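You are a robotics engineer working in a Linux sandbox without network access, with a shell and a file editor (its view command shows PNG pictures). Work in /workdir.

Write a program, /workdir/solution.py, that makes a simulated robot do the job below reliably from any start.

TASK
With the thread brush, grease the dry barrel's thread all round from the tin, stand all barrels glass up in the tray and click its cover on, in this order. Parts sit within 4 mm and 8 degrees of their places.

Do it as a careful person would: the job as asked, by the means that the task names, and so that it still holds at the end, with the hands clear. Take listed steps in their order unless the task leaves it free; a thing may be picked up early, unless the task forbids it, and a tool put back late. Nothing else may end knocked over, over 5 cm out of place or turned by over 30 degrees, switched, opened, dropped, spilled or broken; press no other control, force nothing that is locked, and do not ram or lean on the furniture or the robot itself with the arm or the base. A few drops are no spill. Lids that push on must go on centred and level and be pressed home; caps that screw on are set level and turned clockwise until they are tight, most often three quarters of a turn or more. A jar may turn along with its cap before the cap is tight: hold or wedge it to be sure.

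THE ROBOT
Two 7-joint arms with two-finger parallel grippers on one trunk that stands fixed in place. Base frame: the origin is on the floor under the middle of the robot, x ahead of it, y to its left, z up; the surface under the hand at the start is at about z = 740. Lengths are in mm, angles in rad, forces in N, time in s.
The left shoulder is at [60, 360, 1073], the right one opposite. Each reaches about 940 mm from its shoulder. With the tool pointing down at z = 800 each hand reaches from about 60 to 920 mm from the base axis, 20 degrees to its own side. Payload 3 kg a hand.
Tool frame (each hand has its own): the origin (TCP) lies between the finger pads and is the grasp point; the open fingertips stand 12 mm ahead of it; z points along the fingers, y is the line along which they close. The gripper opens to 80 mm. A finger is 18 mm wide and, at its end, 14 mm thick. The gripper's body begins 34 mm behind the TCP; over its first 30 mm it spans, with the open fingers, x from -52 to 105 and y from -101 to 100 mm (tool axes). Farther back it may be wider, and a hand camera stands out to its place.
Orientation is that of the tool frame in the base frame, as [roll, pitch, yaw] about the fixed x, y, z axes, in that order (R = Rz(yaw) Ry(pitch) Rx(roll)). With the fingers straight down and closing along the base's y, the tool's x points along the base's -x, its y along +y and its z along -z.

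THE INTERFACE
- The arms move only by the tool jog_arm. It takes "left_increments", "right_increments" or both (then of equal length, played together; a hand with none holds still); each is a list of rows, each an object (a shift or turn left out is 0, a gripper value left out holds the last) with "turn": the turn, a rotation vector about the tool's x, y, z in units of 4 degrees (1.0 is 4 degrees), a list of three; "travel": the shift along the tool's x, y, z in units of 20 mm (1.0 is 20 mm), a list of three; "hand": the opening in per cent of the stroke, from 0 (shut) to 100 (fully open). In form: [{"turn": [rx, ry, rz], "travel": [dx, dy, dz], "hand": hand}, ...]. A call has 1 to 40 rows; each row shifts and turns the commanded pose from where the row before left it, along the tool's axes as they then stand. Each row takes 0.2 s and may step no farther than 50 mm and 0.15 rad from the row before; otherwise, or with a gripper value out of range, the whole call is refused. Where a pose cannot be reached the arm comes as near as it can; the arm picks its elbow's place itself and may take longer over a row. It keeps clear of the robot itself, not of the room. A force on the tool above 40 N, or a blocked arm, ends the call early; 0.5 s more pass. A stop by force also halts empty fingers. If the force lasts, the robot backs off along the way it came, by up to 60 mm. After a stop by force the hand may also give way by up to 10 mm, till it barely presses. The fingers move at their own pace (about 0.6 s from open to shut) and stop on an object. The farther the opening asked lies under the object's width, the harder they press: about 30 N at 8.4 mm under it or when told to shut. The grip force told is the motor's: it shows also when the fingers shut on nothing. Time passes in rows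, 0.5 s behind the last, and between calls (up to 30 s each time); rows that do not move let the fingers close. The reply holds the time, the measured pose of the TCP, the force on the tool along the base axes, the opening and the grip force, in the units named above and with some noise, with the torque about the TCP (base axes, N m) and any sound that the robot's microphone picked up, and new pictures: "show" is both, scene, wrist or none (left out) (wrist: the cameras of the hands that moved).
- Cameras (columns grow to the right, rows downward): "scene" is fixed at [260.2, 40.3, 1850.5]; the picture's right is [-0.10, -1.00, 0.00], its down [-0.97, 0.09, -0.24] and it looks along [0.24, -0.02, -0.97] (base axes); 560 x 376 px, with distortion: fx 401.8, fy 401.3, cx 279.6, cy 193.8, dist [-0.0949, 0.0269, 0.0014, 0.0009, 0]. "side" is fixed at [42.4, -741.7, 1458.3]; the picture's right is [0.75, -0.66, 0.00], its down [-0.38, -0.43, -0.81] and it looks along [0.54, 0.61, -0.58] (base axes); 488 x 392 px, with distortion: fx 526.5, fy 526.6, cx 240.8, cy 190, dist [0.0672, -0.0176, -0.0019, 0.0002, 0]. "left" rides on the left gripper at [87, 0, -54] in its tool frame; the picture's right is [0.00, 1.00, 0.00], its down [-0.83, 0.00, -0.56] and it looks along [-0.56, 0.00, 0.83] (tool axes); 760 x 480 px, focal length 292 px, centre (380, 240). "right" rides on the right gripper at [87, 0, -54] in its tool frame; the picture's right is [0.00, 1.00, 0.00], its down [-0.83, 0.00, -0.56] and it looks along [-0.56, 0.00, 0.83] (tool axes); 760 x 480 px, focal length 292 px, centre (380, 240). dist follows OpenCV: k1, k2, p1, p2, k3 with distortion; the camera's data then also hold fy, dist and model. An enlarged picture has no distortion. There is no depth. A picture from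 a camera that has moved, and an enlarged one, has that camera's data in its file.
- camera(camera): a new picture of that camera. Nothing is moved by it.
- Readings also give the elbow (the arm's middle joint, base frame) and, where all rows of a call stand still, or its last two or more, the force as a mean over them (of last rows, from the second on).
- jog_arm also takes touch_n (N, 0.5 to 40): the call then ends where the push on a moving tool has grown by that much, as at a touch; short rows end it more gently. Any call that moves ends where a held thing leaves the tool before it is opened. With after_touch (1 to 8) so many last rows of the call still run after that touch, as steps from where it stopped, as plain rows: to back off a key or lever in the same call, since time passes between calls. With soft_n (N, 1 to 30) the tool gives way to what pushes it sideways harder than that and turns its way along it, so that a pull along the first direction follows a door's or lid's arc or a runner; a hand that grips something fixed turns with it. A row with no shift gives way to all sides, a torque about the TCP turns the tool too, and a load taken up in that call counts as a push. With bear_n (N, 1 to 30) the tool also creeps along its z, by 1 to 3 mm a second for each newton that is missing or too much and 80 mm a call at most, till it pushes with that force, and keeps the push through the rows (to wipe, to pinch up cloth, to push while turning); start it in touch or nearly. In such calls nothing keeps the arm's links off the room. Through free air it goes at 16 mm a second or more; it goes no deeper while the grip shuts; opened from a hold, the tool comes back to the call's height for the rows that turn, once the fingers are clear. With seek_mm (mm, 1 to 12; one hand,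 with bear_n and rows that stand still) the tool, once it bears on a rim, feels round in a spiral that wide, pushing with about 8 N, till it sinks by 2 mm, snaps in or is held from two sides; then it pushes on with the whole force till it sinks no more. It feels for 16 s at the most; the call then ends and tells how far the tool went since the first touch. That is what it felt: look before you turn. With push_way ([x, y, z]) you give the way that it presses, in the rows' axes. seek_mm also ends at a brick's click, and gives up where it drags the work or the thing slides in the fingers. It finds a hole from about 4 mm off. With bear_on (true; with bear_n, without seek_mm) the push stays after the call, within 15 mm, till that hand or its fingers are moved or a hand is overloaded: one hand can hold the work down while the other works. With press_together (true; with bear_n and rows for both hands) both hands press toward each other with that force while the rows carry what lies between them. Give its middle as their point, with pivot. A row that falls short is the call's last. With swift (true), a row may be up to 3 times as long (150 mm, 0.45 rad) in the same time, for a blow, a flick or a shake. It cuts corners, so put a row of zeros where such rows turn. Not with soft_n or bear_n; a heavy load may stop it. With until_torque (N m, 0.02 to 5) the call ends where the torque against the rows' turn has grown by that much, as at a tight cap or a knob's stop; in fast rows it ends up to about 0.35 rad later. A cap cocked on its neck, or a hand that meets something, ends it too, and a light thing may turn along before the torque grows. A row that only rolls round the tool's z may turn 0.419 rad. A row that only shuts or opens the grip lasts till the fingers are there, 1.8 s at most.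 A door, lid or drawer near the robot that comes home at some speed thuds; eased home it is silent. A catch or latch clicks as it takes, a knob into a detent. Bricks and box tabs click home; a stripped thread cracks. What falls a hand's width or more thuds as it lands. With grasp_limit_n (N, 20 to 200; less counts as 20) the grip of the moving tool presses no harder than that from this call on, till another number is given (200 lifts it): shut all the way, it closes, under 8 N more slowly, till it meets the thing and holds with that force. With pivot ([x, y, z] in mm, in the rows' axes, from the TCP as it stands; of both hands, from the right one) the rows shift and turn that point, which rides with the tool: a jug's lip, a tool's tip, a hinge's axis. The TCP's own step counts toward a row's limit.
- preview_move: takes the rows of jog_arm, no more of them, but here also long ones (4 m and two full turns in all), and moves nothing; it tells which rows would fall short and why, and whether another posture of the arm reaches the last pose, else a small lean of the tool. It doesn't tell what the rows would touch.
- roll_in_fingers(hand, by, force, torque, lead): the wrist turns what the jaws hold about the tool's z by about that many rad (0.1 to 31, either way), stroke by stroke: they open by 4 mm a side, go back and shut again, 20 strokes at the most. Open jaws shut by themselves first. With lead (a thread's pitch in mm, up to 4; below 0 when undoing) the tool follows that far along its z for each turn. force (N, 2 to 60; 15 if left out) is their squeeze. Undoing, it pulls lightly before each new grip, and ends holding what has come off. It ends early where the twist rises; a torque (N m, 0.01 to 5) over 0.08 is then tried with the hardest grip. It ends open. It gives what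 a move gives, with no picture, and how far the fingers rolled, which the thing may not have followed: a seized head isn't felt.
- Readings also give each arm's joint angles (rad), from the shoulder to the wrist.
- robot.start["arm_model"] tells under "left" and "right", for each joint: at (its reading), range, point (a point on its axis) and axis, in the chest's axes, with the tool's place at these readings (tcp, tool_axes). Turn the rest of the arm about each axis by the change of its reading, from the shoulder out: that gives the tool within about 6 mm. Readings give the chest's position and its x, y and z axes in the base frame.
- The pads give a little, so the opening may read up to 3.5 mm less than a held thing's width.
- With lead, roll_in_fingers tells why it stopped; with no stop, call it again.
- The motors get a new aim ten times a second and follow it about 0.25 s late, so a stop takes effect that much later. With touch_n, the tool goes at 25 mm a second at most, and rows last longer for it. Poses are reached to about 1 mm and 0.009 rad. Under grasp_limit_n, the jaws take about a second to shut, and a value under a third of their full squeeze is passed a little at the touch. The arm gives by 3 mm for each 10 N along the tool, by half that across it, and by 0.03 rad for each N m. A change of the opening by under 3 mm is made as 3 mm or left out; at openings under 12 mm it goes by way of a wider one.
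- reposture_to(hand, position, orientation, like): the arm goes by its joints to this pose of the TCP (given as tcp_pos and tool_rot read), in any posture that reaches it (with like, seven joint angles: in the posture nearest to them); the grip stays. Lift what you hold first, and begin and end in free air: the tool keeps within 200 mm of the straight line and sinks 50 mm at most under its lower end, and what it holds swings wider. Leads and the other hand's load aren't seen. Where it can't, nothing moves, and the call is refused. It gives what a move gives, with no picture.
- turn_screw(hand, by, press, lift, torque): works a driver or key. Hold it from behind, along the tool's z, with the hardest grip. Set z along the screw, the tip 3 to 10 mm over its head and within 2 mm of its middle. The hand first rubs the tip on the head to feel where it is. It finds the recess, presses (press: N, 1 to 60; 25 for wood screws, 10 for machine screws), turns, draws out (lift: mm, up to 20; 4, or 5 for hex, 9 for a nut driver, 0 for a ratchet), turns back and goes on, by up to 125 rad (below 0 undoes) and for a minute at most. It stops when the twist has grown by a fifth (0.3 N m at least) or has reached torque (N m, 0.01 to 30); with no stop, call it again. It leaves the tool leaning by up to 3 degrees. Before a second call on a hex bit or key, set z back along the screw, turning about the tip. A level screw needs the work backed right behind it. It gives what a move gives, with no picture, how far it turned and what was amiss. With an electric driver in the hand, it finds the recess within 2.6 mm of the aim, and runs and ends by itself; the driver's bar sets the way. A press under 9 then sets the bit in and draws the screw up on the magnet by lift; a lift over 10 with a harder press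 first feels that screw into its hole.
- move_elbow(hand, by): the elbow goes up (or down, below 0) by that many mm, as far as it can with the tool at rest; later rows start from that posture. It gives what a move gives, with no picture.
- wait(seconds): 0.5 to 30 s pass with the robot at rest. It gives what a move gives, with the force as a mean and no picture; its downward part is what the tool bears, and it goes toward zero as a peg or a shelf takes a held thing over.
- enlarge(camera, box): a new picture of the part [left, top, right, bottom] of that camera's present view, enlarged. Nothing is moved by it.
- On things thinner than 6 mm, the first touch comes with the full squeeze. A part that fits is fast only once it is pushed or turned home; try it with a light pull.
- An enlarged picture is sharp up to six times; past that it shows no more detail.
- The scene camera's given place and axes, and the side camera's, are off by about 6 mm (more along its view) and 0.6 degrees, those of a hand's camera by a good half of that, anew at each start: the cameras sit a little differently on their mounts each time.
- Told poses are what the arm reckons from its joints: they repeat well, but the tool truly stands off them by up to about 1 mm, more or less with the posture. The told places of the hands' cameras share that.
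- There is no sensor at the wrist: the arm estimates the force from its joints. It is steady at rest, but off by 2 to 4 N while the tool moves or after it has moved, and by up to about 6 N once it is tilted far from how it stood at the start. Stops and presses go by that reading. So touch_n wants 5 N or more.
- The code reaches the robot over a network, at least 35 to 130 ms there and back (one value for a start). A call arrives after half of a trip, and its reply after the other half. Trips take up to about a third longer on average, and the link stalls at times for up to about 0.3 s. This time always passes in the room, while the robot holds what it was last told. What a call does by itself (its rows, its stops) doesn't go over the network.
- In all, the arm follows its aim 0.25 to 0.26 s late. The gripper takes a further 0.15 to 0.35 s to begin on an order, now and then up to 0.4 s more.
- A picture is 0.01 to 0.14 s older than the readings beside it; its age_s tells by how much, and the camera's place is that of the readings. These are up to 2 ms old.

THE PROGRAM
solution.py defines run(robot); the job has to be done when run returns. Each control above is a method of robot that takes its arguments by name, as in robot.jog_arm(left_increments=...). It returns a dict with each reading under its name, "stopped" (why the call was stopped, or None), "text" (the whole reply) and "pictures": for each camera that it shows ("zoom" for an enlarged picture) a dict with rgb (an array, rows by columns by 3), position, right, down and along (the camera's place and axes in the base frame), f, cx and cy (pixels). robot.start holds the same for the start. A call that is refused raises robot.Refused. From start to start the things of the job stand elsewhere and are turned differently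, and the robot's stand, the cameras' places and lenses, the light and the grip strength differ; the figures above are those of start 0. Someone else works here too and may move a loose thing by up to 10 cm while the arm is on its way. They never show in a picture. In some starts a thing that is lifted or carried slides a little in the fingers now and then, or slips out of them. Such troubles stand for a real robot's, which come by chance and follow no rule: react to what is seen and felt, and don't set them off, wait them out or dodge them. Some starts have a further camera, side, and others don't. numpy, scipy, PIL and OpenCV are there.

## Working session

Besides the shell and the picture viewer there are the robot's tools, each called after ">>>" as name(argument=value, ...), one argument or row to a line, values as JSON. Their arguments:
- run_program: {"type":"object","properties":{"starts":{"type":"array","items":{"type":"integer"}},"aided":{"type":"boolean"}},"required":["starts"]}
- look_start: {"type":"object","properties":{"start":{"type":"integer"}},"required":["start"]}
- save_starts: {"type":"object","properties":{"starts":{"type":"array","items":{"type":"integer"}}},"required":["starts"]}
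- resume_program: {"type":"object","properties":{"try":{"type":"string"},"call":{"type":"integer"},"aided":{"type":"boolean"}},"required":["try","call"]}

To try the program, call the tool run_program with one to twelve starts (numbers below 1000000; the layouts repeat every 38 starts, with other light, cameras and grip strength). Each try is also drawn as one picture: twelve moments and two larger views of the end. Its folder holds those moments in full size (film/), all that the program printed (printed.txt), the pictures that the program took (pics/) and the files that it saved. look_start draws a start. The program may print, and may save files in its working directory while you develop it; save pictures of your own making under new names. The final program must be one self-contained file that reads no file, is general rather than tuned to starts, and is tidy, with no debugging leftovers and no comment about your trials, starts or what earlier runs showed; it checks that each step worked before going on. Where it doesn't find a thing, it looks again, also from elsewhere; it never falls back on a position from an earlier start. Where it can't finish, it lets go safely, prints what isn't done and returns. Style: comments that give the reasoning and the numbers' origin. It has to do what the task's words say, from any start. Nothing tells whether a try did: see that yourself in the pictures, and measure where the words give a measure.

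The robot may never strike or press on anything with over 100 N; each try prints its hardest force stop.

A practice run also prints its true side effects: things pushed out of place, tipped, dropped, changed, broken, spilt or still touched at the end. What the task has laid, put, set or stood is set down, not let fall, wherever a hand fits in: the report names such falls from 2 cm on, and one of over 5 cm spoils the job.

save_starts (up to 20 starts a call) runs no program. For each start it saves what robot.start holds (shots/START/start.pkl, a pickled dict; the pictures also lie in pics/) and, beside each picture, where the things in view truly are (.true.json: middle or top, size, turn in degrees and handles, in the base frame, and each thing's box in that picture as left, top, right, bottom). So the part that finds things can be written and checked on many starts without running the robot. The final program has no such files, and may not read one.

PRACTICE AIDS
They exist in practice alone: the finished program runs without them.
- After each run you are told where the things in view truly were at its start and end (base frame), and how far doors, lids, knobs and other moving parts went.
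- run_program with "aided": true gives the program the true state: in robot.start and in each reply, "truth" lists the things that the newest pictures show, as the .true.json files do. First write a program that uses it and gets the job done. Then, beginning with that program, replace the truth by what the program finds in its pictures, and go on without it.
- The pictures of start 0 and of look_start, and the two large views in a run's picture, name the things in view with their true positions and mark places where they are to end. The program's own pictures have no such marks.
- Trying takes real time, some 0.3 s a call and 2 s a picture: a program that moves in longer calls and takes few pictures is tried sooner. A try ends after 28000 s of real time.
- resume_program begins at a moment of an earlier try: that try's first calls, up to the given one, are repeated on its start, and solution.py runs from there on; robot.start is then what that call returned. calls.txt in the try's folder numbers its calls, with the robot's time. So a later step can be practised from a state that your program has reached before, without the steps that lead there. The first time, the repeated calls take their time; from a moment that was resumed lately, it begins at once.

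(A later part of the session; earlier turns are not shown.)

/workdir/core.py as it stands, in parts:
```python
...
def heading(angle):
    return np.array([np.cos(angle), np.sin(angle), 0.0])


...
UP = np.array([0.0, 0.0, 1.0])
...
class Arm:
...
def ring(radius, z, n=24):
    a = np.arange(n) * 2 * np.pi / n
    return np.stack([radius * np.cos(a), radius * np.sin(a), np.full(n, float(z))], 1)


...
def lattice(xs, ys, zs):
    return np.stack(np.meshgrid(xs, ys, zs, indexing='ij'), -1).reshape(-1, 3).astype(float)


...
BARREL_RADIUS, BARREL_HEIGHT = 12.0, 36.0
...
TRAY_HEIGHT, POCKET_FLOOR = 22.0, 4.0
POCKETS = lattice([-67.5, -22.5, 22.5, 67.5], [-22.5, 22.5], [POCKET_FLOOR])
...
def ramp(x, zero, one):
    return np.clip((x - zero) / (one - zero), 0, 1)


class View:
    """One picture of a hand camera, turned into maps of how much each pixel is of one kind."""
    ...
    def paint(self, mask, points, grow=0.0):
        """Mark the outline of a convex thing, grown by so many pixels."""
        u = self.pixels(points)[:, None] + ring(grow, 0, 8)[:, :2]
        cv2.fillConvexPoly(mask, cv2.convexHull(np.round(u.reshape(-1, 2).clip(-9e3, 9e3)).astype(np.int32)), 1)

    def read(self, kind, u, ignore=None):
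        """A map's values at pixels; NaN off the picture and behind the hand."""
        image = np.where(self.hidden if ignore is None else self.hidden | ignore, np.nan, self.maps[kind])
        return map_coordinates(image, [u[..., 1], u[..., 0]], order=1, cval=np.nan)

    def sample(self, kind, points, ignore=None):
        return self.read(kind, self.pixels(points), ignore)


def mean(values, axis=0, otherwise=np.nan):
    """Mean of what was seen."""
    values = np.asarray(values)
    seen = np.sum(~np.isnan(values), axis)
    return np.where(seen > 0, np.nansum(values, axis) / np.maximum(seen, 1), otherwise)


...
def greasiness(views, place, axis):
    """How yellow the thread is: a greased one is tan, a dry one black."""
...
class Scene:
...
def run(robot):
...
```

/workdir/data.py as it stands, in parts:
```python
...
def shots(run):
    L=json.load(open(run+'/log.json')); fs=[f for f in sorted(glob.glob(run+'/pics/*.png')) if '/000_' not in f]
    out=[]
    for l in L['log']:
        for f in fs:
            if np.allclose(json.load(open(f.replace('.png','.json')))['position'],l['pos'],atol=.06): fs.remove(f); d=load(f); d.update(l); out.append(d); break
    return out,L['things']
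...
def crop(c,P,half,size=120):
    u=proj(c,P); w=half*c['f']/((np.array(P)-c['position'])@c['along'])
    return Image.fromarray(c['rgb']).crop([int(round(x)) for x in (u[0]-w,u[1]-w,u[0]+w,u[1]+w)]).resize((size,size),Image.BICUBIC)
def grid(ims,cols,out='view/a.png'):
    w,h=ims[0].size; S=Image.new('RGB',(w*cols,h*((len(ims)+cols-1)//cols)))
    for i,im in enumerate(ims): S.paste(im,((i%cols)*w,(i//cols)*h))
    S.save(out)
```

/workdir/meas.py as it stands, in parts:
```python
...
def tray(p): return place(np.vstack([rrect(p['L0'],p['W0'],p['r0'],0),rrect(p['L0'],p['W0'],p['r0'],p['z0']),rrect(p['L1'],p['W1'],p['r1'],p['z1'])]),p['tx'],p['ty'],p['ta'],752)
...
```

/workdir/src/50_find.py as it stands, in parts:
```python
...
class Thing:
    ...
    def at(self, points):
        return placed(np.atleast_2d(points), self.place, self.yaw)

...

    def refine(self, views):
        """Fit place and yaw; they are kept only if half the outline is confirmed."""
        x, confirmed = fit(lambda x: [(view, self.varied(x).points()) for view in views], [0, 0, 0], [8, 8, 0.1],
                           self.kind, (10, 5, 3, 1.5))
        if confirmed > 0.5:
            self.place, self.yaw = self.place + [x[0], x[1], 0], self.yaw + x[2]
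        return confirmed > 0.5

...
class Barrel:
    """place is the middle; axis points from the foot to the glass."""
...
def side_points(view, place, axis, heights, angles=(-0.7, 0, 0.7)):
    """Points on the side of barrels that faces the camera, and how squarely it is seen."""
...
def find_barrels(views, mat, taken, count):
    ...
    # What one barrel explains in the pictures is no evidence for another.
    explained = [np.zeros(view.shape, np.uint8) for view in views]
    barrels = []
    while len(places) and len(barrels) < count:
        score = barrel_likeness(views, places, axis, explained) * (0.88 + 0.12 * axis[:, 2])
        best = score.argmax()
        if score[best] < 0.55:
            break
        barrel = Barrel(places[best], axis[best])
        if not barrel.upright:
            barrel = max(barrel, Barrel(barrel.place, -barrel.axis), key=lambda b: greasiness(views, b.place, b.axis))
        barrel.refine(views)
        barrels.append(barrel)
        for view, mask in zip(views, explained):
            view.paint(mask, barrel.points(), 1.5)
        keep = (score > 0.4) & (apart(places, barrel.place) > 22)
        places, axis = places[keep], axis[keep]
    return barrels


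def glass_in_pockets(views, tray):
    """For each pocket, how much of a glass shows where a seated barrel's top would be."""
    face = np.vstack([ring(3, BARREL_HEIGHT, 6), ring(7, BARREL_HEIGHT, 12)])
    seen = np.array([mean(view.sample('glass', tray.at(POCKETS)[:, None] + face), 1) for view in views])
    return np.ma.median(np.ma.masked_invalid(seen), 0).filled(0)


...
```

>>> run_program(
  starts=[38,39,43,47],
  aided=true,
)

```text
start 38: the program ran to its end; ended at 220 s after 103 calls; force stops 0; side effects: none; picture: runs/034_start38/film.png
truly, at the start (base frame, mm): thread brush middle [420.0, -95.0, 774.0], turned 90.0 degrees; dry barrel middle [692.0, -39.0, 770.0], turned -128.0 degrees; small blister tray middle [590.0, -45.0, 763.0], turned -90.0 degrees; finished barrel middle [427.0, 76.0, 770.0], turned 19.0 degrees; finished barrel middle [493.0, 280.0, 770.0], turned -170.0 degrees; finished barrel middle [499.0, 26.0, 770.0], turned -10.0 degrees; finished barrel middle [677.0, 278.0, 770.0], turned -40.0 degrees; finished barrel middle [476.0, -104.0, 770.0], turned -99.0 degrees; finished barrel middle [708.0, 184.0, 770.0], turned -34.0 degrees; finished barrel middle [586.0, 253.0, 770.0], turned -30.0 degrees; small clear cover middle [575.0, -422.0, 762.0], turned 80.0 degrees; grease tin middle [517.0, -193.0, 762.0], turned -81.0 degrees; lot hole plate middle [575.0, 165.0, 754.0], turned -94.0 degrees
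truly, at the end (base frame, mm): thread brush middle [420.0, -95.0, 774.0], turned 90.0 degrees; dry barrel middle [692.0, -39.0, 770.0], turned -128.0 degrees; small blister tray middle [590.0, -45.0, 763.0], turned -90.0 degrees; finished barrel middle [744.0, 2.0, 752.0], turned -12.0 degrees; finished barrel middle [696.0, -82.0, 764.0], turned -180.0 degrees; finished barrel middle [547.0, 9.0, 792.0], turned -15.0 degrees; finished barrel middle [677.0, 278.0, 770.0], turned -40.0 degrees; finished barrel middle [667.0, 11.0, 764.0], turned -88.0 degrees; finished barrel middle [708.0, 184.0, 770.0], turned -34.0 degrees; finished barrel middle [637.0, -177.0, 764.0], turned 113.0 degrees; small clear cover middle [575.0, -422.0, 762.0], turned 80.0 degrees; grease tin middle [517.0, -193.0, 762.0], turned -81.0 degrees

start 39: the program ran to its end; ended at 189 s after 97 calls; force stops 0; side effects: none; picture: runs/034_start39/film.png
truly, at the start (base frame, mm): thread brush middle [570.0, -195.0, 774.0], turned 90.0 degrees; dry barrel middle [508.0, -169.0, 770.0], turned 128.0 degrees; small blister tray middle [793.0, -234.0, 763.0], turned -89.0 degrees; finished barrel middle [667.0, -81.0, 770.0], turned 109.0 degrees; finished barrel middle [577.0, -9.0, 770.0], turned -152.0 degrees; finished barrel middle [770.0, 167.0, 770.0], turned -98.0 degrees; finished barrel middle [787.0, -88.0, 770.0], turned -14.0 degrees; finished barrel middle [561.0, 47.0, 770.0], turned -52.0 degrees; finished barrel middle [816.0, 125.0, 770.0], turned -46.0 degrees; finished barrel middle [736.0, -60.0, 770.0], turned -74.0 degrees; small clear cover middle [734.0, -535.0, 762.0], turned 94.0 degrees; lot hole plate middle [725.0, 65.0,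 754.0], turned -94.0 degrees; grease tin middle [654.0, -207.0, 762.0], turned -96.0 degrees
truly, at the end (base frame, mm): thread brush middle [570.0, -195.0, 774.0], turned 90.0 degrees; dry barrel middle [813.0, -165.0, 774.0], turned 79.0 degrees; small blister tray middle [793.0, -233.0, 763.0], turned -89.0 degrees; finished barrel middle [818.0, -301.0, 774.0], turned 110.0 degrees; finished barrel middle [824.0, -235.0, 792.0], turned -156.0 degrees; finished barrel middle [770.0, 167.0, 770.0], turned -98.0 degrees; finished barrel middle [787.0, -88.0, 770.0], turned -14.0 degrees; finished barrel middle [810.0, -208.0, 782.0], turned -42.0 degrees; finished barrel middle [816.0, 125.0, 770.0], turned -46.0 degrees; finished barrel middle [757.0, -175.0, 792.0], turned -68.0 degrees; small clear cover middle [734.0, -535.0, 762.0], turned 94.0 degrees

start 43: the program ran to its end; ended at 207 s after 101 calls; force stops 0; side effects: none; picture: runs/034_start43/film.png
truly, at the start (base frame, mm): thread brush middle [570.0, -45.0, 774.0], turned 90.0 degrees; dry barrel middle [586.0, 93.0, 770.0], turned -168.0 degrees; small blister tray middle [735.0, 59.0, 763.0], turned 30.0 degrees; finished barrel middle [816.0, 309.0, 770.0], turned -120.0 degrees; finished barrel middle [547.0, 280.0, 770.0], turned 54.0 degrees; finished barrel middle [545.0, 192.0, 770.0], turned 39.0 degrees; finished barrel middle [891.0, 194.0, 752.0], turned -90.0 degrees; finished barrel middle [582.0, 142.0, 770.0], turned 40.0 degrees; finished barrel middle [710.0, 304.0, 770.0], turned -87.0 degrees; finished barrel middle [800.0, -118.0, 770.0], turned -75.0 degrees; small clear cover middle [855.0, -300.0, 762.0], turned -7.0 degrees; grease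 tin middle [664.0, -86.0, 762.0], turned -111.0 degrees
truly, at the end (base frame, mm): thread brush middle [570.0, -45.0, 774.0], turned 90.0 degrees; dry barrel middle [726.0, 29.0, 774.0], turned 175.0 degrees; small blister tray middle [735.0, 59.0, 763.0], turned 30.0 degrees; finished barrel middle [816.0, 309.0, 770.0], turned -120.0 degrees; finished barrel middle [738.0, 65.0, 786.0], turned 38.0 degrees; finished barrel middle [782.0, 82.0, 792.0], turned 121.0 degrees; finished barrel middle [891.0, 194.0, 752.0], turned -90.0 degrees; finished barrel middle [784.0, 113.0, 774.0], turned 81.0 degrees; finished barrel middle [754.0, 90.0, 792.0], turned -67.0 degrees; finished barrel middle [800.0, -118.0, 770.0], turned -75.0 degrees; small clear cover middle [855.0, -300.0, 762.0], turned -7.0 degrees

start 47: the program ran to its end; ended at 216 s after 106 calls; force stops 0; side effects: none; picture: runs/034_start47/film.png
truly, at the start (base frame, mm): thread brush middle [520.0, -195.0, 774.0], turned 90.0 degrees; dry barrel middle [743.0, -354.0, 758.0], turned 139.0 degrees; small blister tray middle [690.0, -145.0, 763.0], turned -90.0 degrees; finished barrel middle [594.0, -57.0, 770.0], turned 41.0 degrees; finished barrel middle [653.0, -14.0, 770.0], turned -170.0 degrees; finished barrel middle [766.0, 176.0, 770.0], turned -46.0 degrees; finished barrel middle [617.0, 177.0, 770.0], turned -106.0 degrees; finished barrel middle [500.0, 142.0, 770.0], turned -135.0 degrees; finished barrel middle [501.0, 88.0, 770.0], turned 144.0 degrees; finished barrel middle [749.0, -282.0, 770.0], turned 29.0 degrees; small clear cover middle [635.0, -489.0, 762.0], turned 151.0 degrees; grease tin middle [587.0, -275.0, 762.0], turned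 -81.0 degrees; lot hole plate middle [675.0, 65.0, 754.0], turned -94.0 degrees
truly, at the end (base frame, mm): thread brush middle [520.0, -195.0, 774.0], turned 90.0 degrees; dry barrel middle [711.0, -213.0, 774.0], turned 168.0 degrees; small blister tray middle [689.0, -145.0, 763.0], turned -90.0 degrees; finished barrel middle [566.0, -9.0, 770.0], turned 41.0 degrees; finished barrel middle [666.0, -76.0, 774.0], turned -120.0 degrees; finished barrel middle [766.0, 176.0, 770.0], turned -46.0 degrees; finished barrel middle [709.0, -172.0, 783.0], turned -99.0 degrees; finished barrel middle [685.0, -28.0, 770.0], turned -116.0 degrees; finished barrel middle [765.0, -162.0, 764.0], turned 90.0 degrees; finished barrel middle [749.0, -282.0, 770.0], turned 29.0 degrees; small clear cover middle [635.0, -489.0, 762.0], turned 151.0 degrees; grease tin middle [587.0, -275.0, 762.0], turned -81.0 degrees
```

```bash
cd /workdir && for d in runs/034_*; do echo $d; grep "drop\|survey\|filled\|skip\|#" $d/out.txt | cut -c1-200; done
```

```text
runs/034_start38
drop off 3 -> [ 81.5 -61.   -4. ] tilt 0
drop off 6 -> [ 56.5  34.  -10. ] tilt 90
drop off 10 -> [ 14.5 -27.   12. ] tilt 90
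drop off 24 -> [-18.5 -13.1  18. ] tilt 0
drop off 16 -> [ 26.6 -64.  -10. ] tilt 90
survey 7 barrels are to be seen
filled [0 0 0 0 0 0 0 0] 7
runs/034_start39
drop off 6 -> [-1.3  2.5  0. ] tilt 0
drop off 10 -> [-4.8  4.5  8. ] tilt 47
drop off 24 -> [ 8.7 22.5 18. ] tilt 0
drop off 3 -> [2.3 1.5 0. ] tilt 0
drop off 16 -> [-12.3  -7.1  18. ] tilt 0
survey 5 barrels are to be seen
filled [1 0 0 0 0 0 1 0] 3
runs/034_start43
drop off 24 -> [-21.8  12.9  18. ] tilt 0
drop off 16 -> [-27.8  12.4  12. ] tilt 90
drop off 3 -> [ 1.7 -1.   0. ] tilt 0
drop off 0 -> [-0.8 -1.1  0. ] tilt 0
drop off 10 -> [10.7 -1.5 18. ] tilt 0
survey 5 barrels are to be seen
filled [0 0 1 0 0 0 0 1] 3
runs/034_start47
drop off 24 -> [-28.4  48.8  -4. ] tilt 180
drop off 16 -> [  4.6 -17.2  18. ] tilt 0
skip a barrel is not where it was
drop off 3 -> [-5.4 -5.2  9. ] tilt 58
drop off 0 -> [-2.4 -0.2  0. ] tilt 0
drop off 10 -> [-2.4 -1.2  0. ] tilt 0
survey 7 barrels are to be seen
filled [1 0 0 0 0 0 0 1] 5
```

```bash
cd /workdir && cat t_util.py data.py | head -80; cat surv.sh; cat t_surv.py
```

```text
from data import *
import subprocess,time
subprocess.run('cat src/[0-9]*.py > core.py',shell=True)
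exec(open('core.py').read())
class FakeArm:
    def __init__(s,name): s.name=name; s.mount_error=np.zeros(6); s.w=80; s.load=None
    def measured(s): return s.q
    def width(s): return s.w
def views_of(run):
    S,T=shots(run); A={h:FakeArm(h) for h in('left','right')}; V=[]
    for s in S:
        a=A[s['hand']]; a.q=np.array(s['q']); v=View(s,a); v.tag=s['tag']; v.s=s; V.append(v)
    return V,T,A
def gray(m,sc=1.):
    m=np.nan_to_num(m,nan=.5); im=Image.fromarray((np.clip(m,0,1)*255).astype(np.uint8)[::-1,::-1]).convert('RGB')
    return im.resize((int(im.size[0]*sc),int(im.size[1]*sc)),Image.LANCZOS)
def job_views(run,want):
    S,T=shots(run); V=[]
    for s in S:
        if want(s):
            a=FakeArm(s['hand']); a.q=np.array(s['q']); a.w=s['w']; a.mount_error=np.array(s['mount']); L=s['loads'][s['hand']]
            a.load=L and Load(Thing(COVER,[0,0,0],0,'film' if len(L)==len(COVER) else 'thing'),np.array(L),None,None); v=View(s,a); v.s=s; V.append(v)
    return V
import json,glob,numpy as np
from PIL import Image
np.set_printoptions(suppress=True,precision=2,linewidth=170)
def load(f):
    d=json.load(open(f.replace('.png','.json'))); d['rgb']=np.array(Image.open(f).convert('RGB')); d['file']=f; return d
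def runs(): return sorted(glob.glob('runs/017_start*')+glob.glob('runs/018_start*'))
def shots(run):
    L=json.load(open(run+'/log.json')); fs=[f for f in sorted(glob.glob(run+'/pics/*.png')) if '/000_' not in f]
    out=[]
    for l in L['log']:
        for f in fs:
            if np.allclose(json.load(open(f.replace('.png','.json')))['position'],l['pos'],atol=.06): fs.remove(f); d=load(f); d.update(l); out.append(d); break
    return out,L['things']
def proj(c,P):
    d=np.array(P,float)-c['position']; z=d@c['along']
    return np.stack([c['cx']+c['f']*(d@c['right'])/z, c['cy']+c['f']*(d@c['down'])/z],-1)
def crop(c,P,half,size=120):
    u=proj(c,P); w=half*c['f']/((np.array(P)-c['position'])@c['along'])
    return Image.fromarray(c['rgb']).crop([int(round(x)) for x in (u[0]-w,u[1]-w,u[0]+w,u[1]+w)]).resize((size,size),Image.BICUBIC)
def grid(ims,cols,out='view/a.png'):
    w,h=ims[0].size; S=Image.new('RGB',(w*cols,h*((len(ims)+cols-1)//cols)))
    for i,im in enumerate(ims): S.paste(im,((i%cols)*w,(i//cols)*h))
    S.save(out)
#!/bin/bash
cd /workdir; cat src/[0-9]*.py > core.py; rm -f /tmp/surv_*.json
for p in "$@"; do ls -d runs/${p}_*; done | OMP_NUM_THREADS=1 OPENBLAS_NUM_THREADS=1 xargs -P $(nproc) -n1 python3 t_surv.py
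python3 - <<'P'
import json,glob,numpy as np
np.set_printoptions(suppress=True,precision=2)
R=[r for f in sorted(glob.glob('/tmp/surv_*.json')) for r in json.load(open(f))]
for k in sorted({r[1] for r in R}):
    X=[r for r in R if r[1]==k]
    if k=='fail': print('FAIL',[(x[0],x[2],x[3] if isinstance(x[3],str) else '') for x in X])
    elif k=='count': print('count',len(X),[x for x in X if x[3]!=8])
    else:
        v=np.array([x[3] for x in X]); w=X[np.abs(v).max(1).argmax()]
        print(k,len(v),'rms',np.sqrt((v**2).mean(0)),'max',np.abs(v).max(0),'min',v.min(0) if k in('dry','glassmin') else '',w[0],w[2])
P
# offline regression on logged job runs: python3 t_surv.py RUNDIR [all]
from data import *
import sys,io,contextlib,types
exec(open('core.py').read())
def mkarm(name):
    a=Arm.__new__(Arm); a.name=name; a.sign=1 if name=='left' else -1; a.shoulder=np.array([60,360*a.sign,1073.]); a.mount_error=np.zeros(6); a.load=None
    a.measured=lambda: a.q; a.width=lambda: a.w; return a
run=sys.argv[1]; S,_=shots(run); A={h:mkarm(h) for h in('left','right')}
def view(s):
    a=A[s['hand']]; a.q=np.array(s['q']); a.w=s['w']; L=s['loads'][s['hand']]
    a.load=L and Load(Thing(COVER,[0,0,0],0,'film' if len(L)==len(COVER) else 'thing'),np.array(L),None,None); v=View(s,a); v.s=s; return v
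def true(T,name,near=None):
    T=[t for t in T if name in t['name']]; return T and min(T,key=lambda t:0 if near is None else apart(t['centre'],near))
def err(th,t): return [*(th.place-t['centre'])[:2],np.degrees(wrap(th.yaw-np.radians(t['yaw']),np.pi))]
out=[]; i=0; ns=0; sc=None
with contextlib.redirect_stdout(io.StringIO()):
  while i<len(S):
    s=S[i]; tag=s['tag']
    if tag=='survey' and i+8<=len(S):
        G=S[i:i+8]; i+=8; ns+=1
        if ns>3: continue
        V=[view(x) for x in G]; T=[t for x in G[::-1] for t in x['truth']]
        try: sc=Scene(V,list(A.values()),None,None)
        except Trouble as e: out.append(('fail',s['n'],str(e))); continue
        out.append(('count',s['n'],len(sc.barrels)+int(sc.filled.sum())))
        out.append(('tray',s['n'],err(sc.tray,true(T,'blister')))); out.append(('cover',s['n'],err(sc.cover,true(T,'cover')))); out.append(('tin',s['n'],err(sc.tin,true(T,'tin'))[:2]))
        out.append(('brush',s['n'],err(sc.brush,true(T,'brush'))))
        for b in sc.barrels: out.append(('barrel' if b.upright else 'lying',s['n'],list((b.place-true(T,'barrel',b.place)['centre']))[:2]))
        if ns==1:
            g=sorted((greasiness(V,b.place,b.axis),true(T,'barrel',b.place)['name'][:3]) for b in sc.barrels); out.append(('dry',s['n'],[g[0][0]+(g[0][1]!='dry'),g[1][0]]))
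        continue
    if tag.endswith('look_round'):
        V=[view(x) for x in S[i:i+6]]; i+=6
        t=true(V[0].s['truth'],'blister'); th=Thing(TRAY,[*t['centre'][:2],752],np.radians(t['yaw']))
        out.append(('glassmin',s['n'],[glass_in_pockets(V[:3],th).min()]))
        for v in V[:3]:
            for p in th.at(POCKETS): v.paint(v.hidden,Barrel(p+UP*18,UP).points(),2.5)
        th=th.varied([2,-2,.01]); ok=th.refine(V[:3]); out.append(('tray3' if ok else 'fail',s['n'],err(th,t)))
        t=true(V[4].s['truth'],'cover'); th=Thing(COVER,[*t['centre'][:2],740],np.radians(t['yaw']),'film').varied([4,-4,.02]); ok=th.refine(V[3:]); out.append(('cover3' if ok else 'fail',s['n'],err(th,t)))
        continue
    i+=1
    if tag.endswith('take_barrel'):
        v=view(s); t=true(s['truth'],'barrel',v.q)
        if t['tilt']<5 and apart(t['centre'],v.q)<10:
            b=Barrel(np.array(t['centre'])+[1,-1,0],UP); ok=b.refine([v]); out.append(('hover' if ok else 'fail',s['n'],list((b.place-t['centre'])@axes(pose(v.q,v.q[3])))[:2]))
    if tag.endswith('dip'):
        t=true(s['truth'],'tin'); th=Thing(TIN,[*t['centre'][:2],752],0,'pale'); v=view(s); ok=th.refine([v]); out.append(('tin1' if ok else 'fail',s['n'],err(th,t)[:2]))
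    if tag.endswith('take_cover'):
        t=true(s['truth'],'cover'); th=Thing(COVER,[*t['centre'][:2],740],np.radians(t['yaw']),'film'); out.append(('cov1' if th.is_in_place([view(s)]) else 'fail',s['n'],[0]))
json.dump([(run[5:],)+tuple(o) for o in out],open('/tmp/surv_'+run[5:]+'.json','w'),default=float)
```

```bash
cd /workdir && cat > t6.py <<'E'
from data import *
ims=[]
for r in ('034_start39','034_start43','034_start47'):
    S,_=shots('runs/'+r); S=S[-8:]
    t=[t for s in S for t in s['truth'] if 'blister' in t['name']][0]
    for i in (1,2,4,5,6): ims.append(crop(S[i],t['centre'],110,256))
grid(ims,5)
E
python3 t6.py
```

```text
(no output)
```

View /workdir/view/a.png

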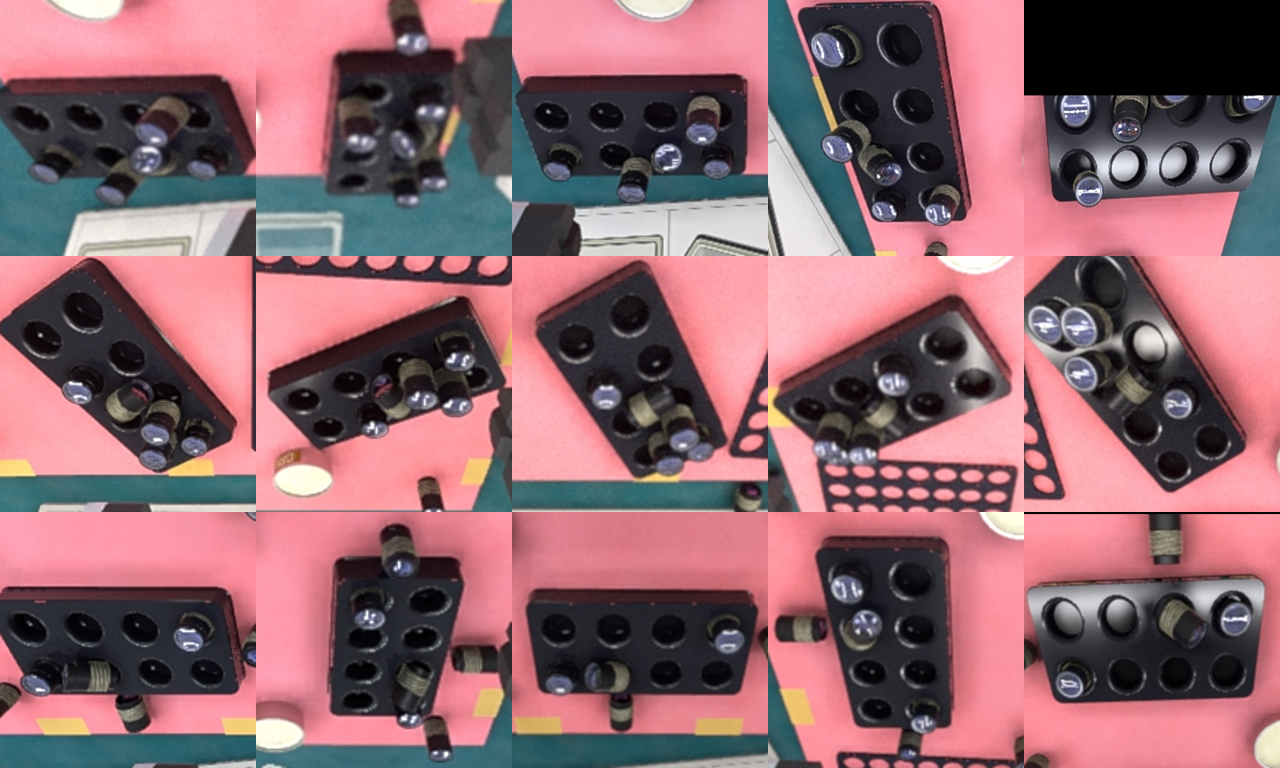

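```bash
cd /workdir && cat > t6.py <<'E'
from data import *
ims=[]
S,_=shots('runs/034_start47'); S=S[-8:]
T=[t for s in S for t in s['truth'] if 'barrel' in t['name']]
for tilt in (180,0,90):
    t=[t for t in T if t['tilt']==tilt and t['centre'][2]<771][0]
    for i in range(8): ims.append(crop(S[i],t['centre'],30,128))
S,_=shots('runs/034_start38'); S=S[-8:]
T=[t for s in S for t in s['truth'] if 'barrel' in t['name']]
t=[t for t in T if 'dry' in t['name']][0]
for i in range(8): ims.append(crop(S[i],t['centre'],30,128))
for t in list({tuple(t['centre']):t for t in T if t['tilt']==90}.values())[:2]:
    for i in range(8): ims.append(crop(S[i],t['centre'],30,128))
grid(ims,8)
E
python3 t6.py
```

```text
(no output)
```

View /workdir/view/a.png

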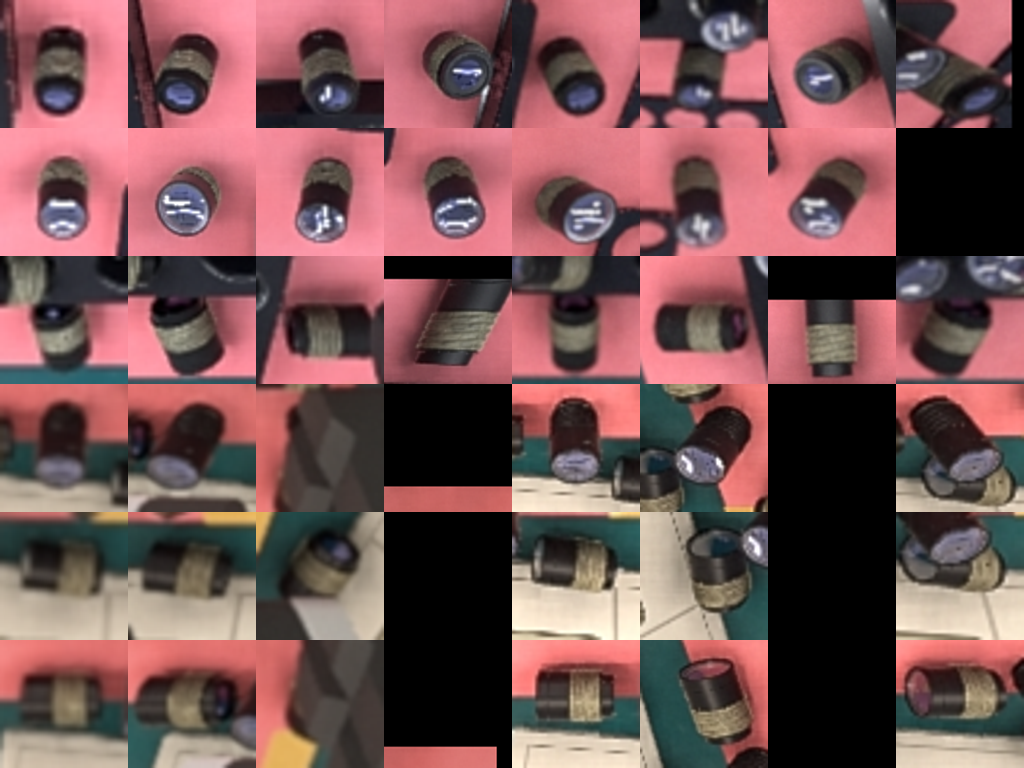

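```bash
cd /workdir && cat > t7.py <<'E'
# glass ring stats + stray finder dev
from data import *
import sys,io,contextlib,time
import subprocess; subprocess.run('cat src/[0-9]*.py > /tmp/core_%s.py'%sys.argv[1][-3:],shell=True)
exec(open('/tmp/core_%s.py'%sys.argv[1][-3:]).read())
def mkarm(name):
    a=Arm.__new__(Arm); a.name=name; a.sign=1 if name=='left' else -1; a.shoulder=np.array([60,360*a.sign,1073.]); a.mount_error=np.zeros(6); a.load=None
    a.measured=lambda: a.q; a.width=lambda: a.w; return a
def survey_of(run,which):
    S,_=shots(run); A={h:mkarm(h) for h in('left','right')}
    S=[s for s in S if s['tag']=='survey']; G=S[:8] if which==0 else S[-8:]; V=[]
    for s in G:
        a=A[s['hand']]; a.q=np.array(s['q']); a.w=s['w']; V.append(View(s,a))
    T=list({tuple(t['centre']):t for s in G for t in s['truth']}.values())
    return V,A,T
if __name__=='__main__':
  for which in (0,1):
    V,A,T=survey_of(sys.argv[1],which)
    sc=Scene(V,list(A.values()),None,None); out=[]
    for b in sc.barrels:
        t=min(T,key=lambda t:np.linalg.norm(b.place-t['centre']))
        if abs(b.axis[2])>.9:
            m,r=(mean([mean(v.sample('glass', b.place + ring(r, 18, 12))) for v in V]) for r in (3, 8.5))
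            out.append((round(float(r/m),2),round(float(m),2),round(greasiness(V,b.place,-UP)-greasiness(V,b.place,UP),2),t['tilt']))
    if out: print(sys.argv[1][5:],min(out),max(o[2] for o in out))
E
nproc; ls -d runs/031_* runs/034_* | OMP_NUM_THREADS=1 OPENBLAS_NUM_THREADS=1 xargs -P $(nproc) -n1 python3 t7.py 2>&1 | tail -40
```

```text
2
031_start111 (0.83, 0.88, np.float64(-0.81), 0) -0.0
031_start111 (0.82, 0.89, np.float64(-0.85), 0) -0.82
031_start105 (0.88, 0.86, np.float64(-0.68), 0) 0.0
031_start105 (0.88, 0.86, np.float64(-0.68), 0) 0.0
031_start42 (0.72, 0.91, np.float64(-0.77), 0) 0.0
031_start76 (0.84, 0.83, np.float64(-0.77), 0) 0.0
031_start76 (0.9, 0.81, np.float64(-0.76), 0) -0.67
031_start82 (0.82, 0.84, np.float64(-0.79), 0) -0.0
031_start82 (0.79, 0.82, np.float64(-0.78), 0) -0.75
031_start85 (0.82, 0.87, np.float64(-0.75), 0) -0.0
031_start85 (0.88, 0.77, np.float64(-0.73), 0) -0.65
031_start90 (0.83, 0.92, np.float64(-0.0), 0) -0.0
031_start91 (0.76, 0.95, np.float64(-0.76), 0) 0.0
031_start91 (0.8, 0.8, np.float64(-0.83), 0) -0.83
031_start92 (0.77, 0.77, np.float64(-0.82), 0) -0.0
031_start92 (0.74, 0.9, np.float64(-0.92), 0) -0.76
031_start93 (0.76, 0.95, np.float64(-0.88), 0) 0.0
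031_start93 (0.81, 0.75, np.float64(-0.93), 0) -0.93
031_start96 (0.81, 0.74, np.float64(-0.89), 0) -0.0
031_start96 (0.81, 0.81, np.float64(-0.87), 0) -0.8
031_start98 (0.77, 0.84, np.float64(-0.77), 0) -0.0
031_start98 (0.81, 0.89, np.float64(-0.71), 0) -0.69
034_start38 (0.81, 0.88, np.float64(-0.78), 0) -0.0
034_start38 (0.77, 0.9, np.float64(-0.86), 0) 0.0
034_start39 (0.86, 0.79, np.float64(-0.82), 0) 0.0
034_start39 (0.84, 0.78, np.float64(-0.79), 0) -0.79
034_start43 (0.78, 0.85, np.float64(-0.77), 0) 0.0
034_start43 (0.73, 0.88, np.float64(-0.72), 0) -0.67
034_start47 (0.75, 0.89, np.float64(-0.0), 0) -0.0
034_start47 (0.28, 0.96, np.float64(0.84), 180) 0.84
```

```bash
cd /workdir && python3 - <<'E'
p='src/50_find.py'; s=open(p).read()
s=s.replace('''        barrel = Barrel(places[best], axis[best])
        if not barrel.upright:
            barrel = max(barrel, Barrel(barrel.place, -barrel.axis), key=lambda b: greasiness(views, b.place, b.axis))
        barrel.refine(views)
''','''        barrel = Barrel(places[best], axis[best])
        if barrel.is_reversed(views):
            barrel.axis = -barrel.axis
        barrel.refine(views)
''')
s=s.replace('''    def refine(self, views):
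        """Fit the place if enough''','''    def is_reversed(self, views):
        """The glass is 21 mm wide and the lens in the foot 13; lying, the thread is nearer the foot."""
        if not self.upright:
            return greasiness(views, self.place, -self.axis) > greasiness(views, self.place, self.axis)
        middle, border = (mean([mean(v.sample('glass', self.place + ring(r, 18))) for v in views]) for r in (3, 8.5))
        return border < 0.5 * middle

    def refine(self, views):
        """Fit the place if enough''')
s=s.replace('''def glass_in_pockets(views, tray):''','''def stray_likeness(views, place, axis, floor):
    """0 to 1 for barrels on the black tray, where only a greased thread and the glass stand out."""
    scores, weights = [], []
    for view in views:
        def seen(kind, points):
            points = np.array(points)
            return mean(np.where(points[..., 2] > floor, view.sample(kind, points), np.nan))
        thread, square, front, across = side_points(view, place, axis, (-11.5, -8, -3, 0.5), (-1.2, -0.5, 0, 0.5, 1.2))
        border = [*side_points(view, place, axis, (-15.5, 4, 8))[0],
                  *(place + h * axis + s * 14.5 * across for h in (-11, -5.5, 0) for s in (-1, 1))]
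        face = [place + 18 * axis + 7.5 * d for d in (front, -front, across, -across)]
        scores += [seen('yellow', thread) - seen('yellow', border), seen('glass', face)]
        weights += [ramp(square, 0.3, 0.7), ramp(axis[..., 2], 0.8, 1) * ramp(square, 0.95, 0.8) / 2]
    weights = np.where(np.isnan(scores), 0, weights)
    return np.nansum(scores * weights, 0) / (weights.sum(0) + 0.3)


def find_stray(views, tray, filled):
    """A barrel that has fallen onto the tray, or None: it stands or lies on top, or leans in a pocket."""
    ways = np.array([heading(k * np.pi / 8) for k in range(16)])
    spots = tray.at(lattice(np.arange(-93, 94, 3), np.arange(-48, 49, 3), [TRAY_HEIGHT]))
    tries = [(spots + 18 * UP, UP)] + [(spots + BARREL_RADIUS * UP, way) for way in ways]
    tries += [(tray.at(POCKETS[~filled]) + 26.5 * UP + 7 * way, way * np.sin(tilt) + UP * np.cos(tilt))
              for way in ways for tilt in (0.5, 0.8, 1.1, 2.1, 2.4)]
    places, axis = np.vstack([p for p, _ in tries]), np.vstack([np.tile(a, (len(p), 1)) for p, a in tries])
    best = stray_likeness(views, places, axis, spots[0, 2]).argmax()
    places = places[best] + lattice(np.arange(-3, 3.1), np.arange(-3, 3.1), [0])
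    scores = stray_likeness(views, places, np.tile(axis[best], (len(places), 1)), spots[0, 2])
    print('   stray', scores.max().round(2))
    return Barrel(places[scores.argmax()], axis[best]) if scores.max() > 0.3 else None


def glass_in_pockets(views, tray):''')
open(p,'w').write(s)
E
cat > t8.py <<'E'
import sys; exec(open('t7.py').read().split("if __name__")[0])
V,A,T=survey_of(sys.argv[1],1)
sc=Scene(V,list(A.values()),None,None)
tr=[t for t in T if 'blister' in t['name']][0]
print(sys.argv[1],'tray err',(sc.tray.place-tr['centre'])[:2],'strays',[(t['centre'],t['tilt']) for t in T if 'barrel' in t['name'] and 776<t['centre'][2]<800])
for i in range(4):
    t0=time.time(); b=find_stray(V,sc.tray,sc.filled)
    if b is None: break
    t=min([t for t in T if 'barrel' in t['name']],key=lambda t:np.linalg.norm(b.place-t['centre']))
    print('  ',(b.place-t['centre']).round(1),'tilt',round(np.degrees(np.arccos(b.axis[2]))),t['tilt'],'head',round(np.degrees(np.arctan2(b.axis[1],b.axis[0]))),t['yaw'],round(time.time()-t0,1))
    for v in V: v.paint(v.hidden,b.points(),1.5)
E
ls -d runs/034_* runs/031_start85 runs/031_start96 | OMP_NUM_THREADS=1 OPENBLAS_NUM_THREADS=1 xargs -P 2 -n1 sh -c 'python3 t8.py $0 > /tmp/o_$$; cat /tmp/o_$$' 2>&1 | tail -60
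```

```text
runs/031_start96 tray err [ 0.98 -0.08] strays []
   stray 0.17
runs/031_start85 tray err [0.5  1.01] strays []
   stray 0.1
runs/034_start38 tray err [-1.92 -0.42] strays [([547.0, 9.0, 792.0], 0)]
   stray 0.72
   [0.2 0.6 0. ] tilt 0 0 head 0 -15.0 0.9
   stray 0.22
runs/034_start39 tray err [-0.31 -1.09] strays [([824.0, -235.0, 792.0], 0), ([810.0, -208.0, 782.0], 47), ([757.0, -175.0, 792.0], 0)]
   stray 0.76
   [ 0.3 -0.9  0. ] tilt 0 0 head 0 -68.0 0.9
   stray 0.63
   [-1.2 -1.4  0. ] tilt 0 0 head 0 -156.0 0.9
   stray 0.61
   [ 7.8 -1.2 -6. ] tilt 90 0 head 0 -156.0 0.9
   stray 0.77
   [ 3.8 -0.2 -6. ] tilt 90 0 head 158 -156.0 0.9
runs/034_start43 tray err [-0.32  1.68] strays [([738.0, 65.0, 786.0], 90), ([782.0, 82.0, 792.0], 0), ([754.0, 90.0, 792.0], 0)]
   stray 0.66
   [0.3 1.8 0. ] tilt 0 0 head 0 -67.0 0.9
   stray 0.73
   [-1.2  6.4 -6. ] tilt 90 0 head 90 -67.0 0.9
   stray 0.73
   [ 6.5 -6.   0. ] tilt 90 90 head -45 38.0 0.9
   stray 0.72
   [-0.7  2.6  0. ] tilt 0 0 head 0 121.0 0.9
runs/034_start47 tray err [1.55 1.03] strays [([709.0, -172.0, 783.0], 58)]
   stray 0.65
   [ 1.2 -1.1 -0.5] tilt 63 58 head -113 -99.0 0.9
   stray 0.73
   [-9.6  1.   3. ] tilt 90 58 head 158 -99.0 0.9
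   stray 0.64
   [-5.   5.2 12. ] tilt 90 0 head 135 -120.0 0.9
   stray 0.77
   [-2.  -1.8 12. ] tilt 90 0 head -158 -120.0 0.9
```

```bash
cd /workdir && python3 - <<'E'
p='src/50_find.py'; s=open(p).read()
old=s[s.index("def stray_likeness"):s.index("def find_stray")]
new='''def stray_likeness(views, place, axis, floor):
    """0 to 1 for barrels on the black tray, where only a greased thread and the glass stand out."""
    total, weight = 0.0, 1.0
    for view in views:
        thread, square, front, across = side_points(view, place, axis, (-11.5, -8, -3, 0.5), (-1.2, -0.5, 0, 0.5, 1.2))
        border = [*side_points(view, place, axis, (-15.5, 4, 8))[0],
                  *(place + h * axis + s * 14.5 * across for h in (-11, -5.5, 0) for s in (-1, 1))]
        face = [place + 18 * axis + 7.5 * d for d in (front, -front, across, -across)]
        thread, border, face = (np.where(np.array(points)[..., 2] > floor, view.sample(kind, np.array(points)), np.nan)
                                for kind, points in (('yellow', thread), ('yellow', border), ('glass', face)))
        side_on = ramp(square, 0.3, 0.7) * np.mean(~np.isnan(thread), 0)
        end_on = ramp(axis[..., 2], 0.8, 1) * np.mean(~np.isnan(face), 0) / 2
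        total += side_on * (mean(thread, 0, 0.0) - mean(border, 0, 0.3)) + end_on * mean(face, 0, 0.0)
        weight += side_on + end_on
    return total / weight


'''
s=s.replace(old,new)
open(p,'w').write(s)
E
ls -d runs/034_* runs/031_start85 runs/031_start96 | OMP_NUM_THREADS=1 OPENBLAS_NUM_THREADS=1 xargs -P 2 -n1 sh -c 'python3 t8.py $0 > /tmp/o_$$; cat /tmp/o_$$' 2>&1 | tail -60
```

```text
runs/031_start96 tray err [ 0.98 -0.08] strays []
   stray 0.12
runs/031_start85 tray err [0.5  1.01] strays []
   stray 0.1
runs/034_start38 tray err [-1.92 -0.42] strays [([547.0, 9.0, 792.0], 0)]
   stray 0.68
   [0.2 0.6 0. ] tilt 0 0 head 0 -15.0 0.9
   stray 0.14
runs/034_start39 tray err [-0.31 -1.09] strays [([824.0, -235.0, 792.0], 0), ([810.0, -208.0, 782.0], 47), ([757.0, -175.0, 792.0], 0)]
   stray 0.7
   [ 0.3 -0.9  0. ] tilt 0 0 head 0 -68.0 0.9
   stray 0.56
   [-0.2 -1.4  0. ] tilt 0 0 head 0 -156.0 0.9
   stray 0.54
   [-0.8 -1.4  0.5] tilt 46 47 head 158 -42.0 1.0
   stray 0.16
runs/034_start43 tray err [-0.32  1.68] strays [([738.0, 65.0, 786.0], 90), ([782.0, 82.0, 792.0], 0), ([754.0, 90.0, 792.0], 0)]
   stray 0.64
   [0.3 1.8 0. ] tilt 0 0 head 0 -67.0 1.0
   stray 0.64
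   [-0.1  2.1  0. ] tilt 0 0 head 0 121.0 1.0
   stray 0.64
   [ 7.5 -6.   0. ] tilt 90 90 head -45 38.0 0.9
   stray 0.22
runs/034_start47 tray err [1.55 1.03] strays [([709.0, -172.0, 783.0], 58)]
   stray 0.59
   [ 1.2 -1.1 -0.5] tilt 63 58 head -113 -99.0 1.0
   stray 0.13
```

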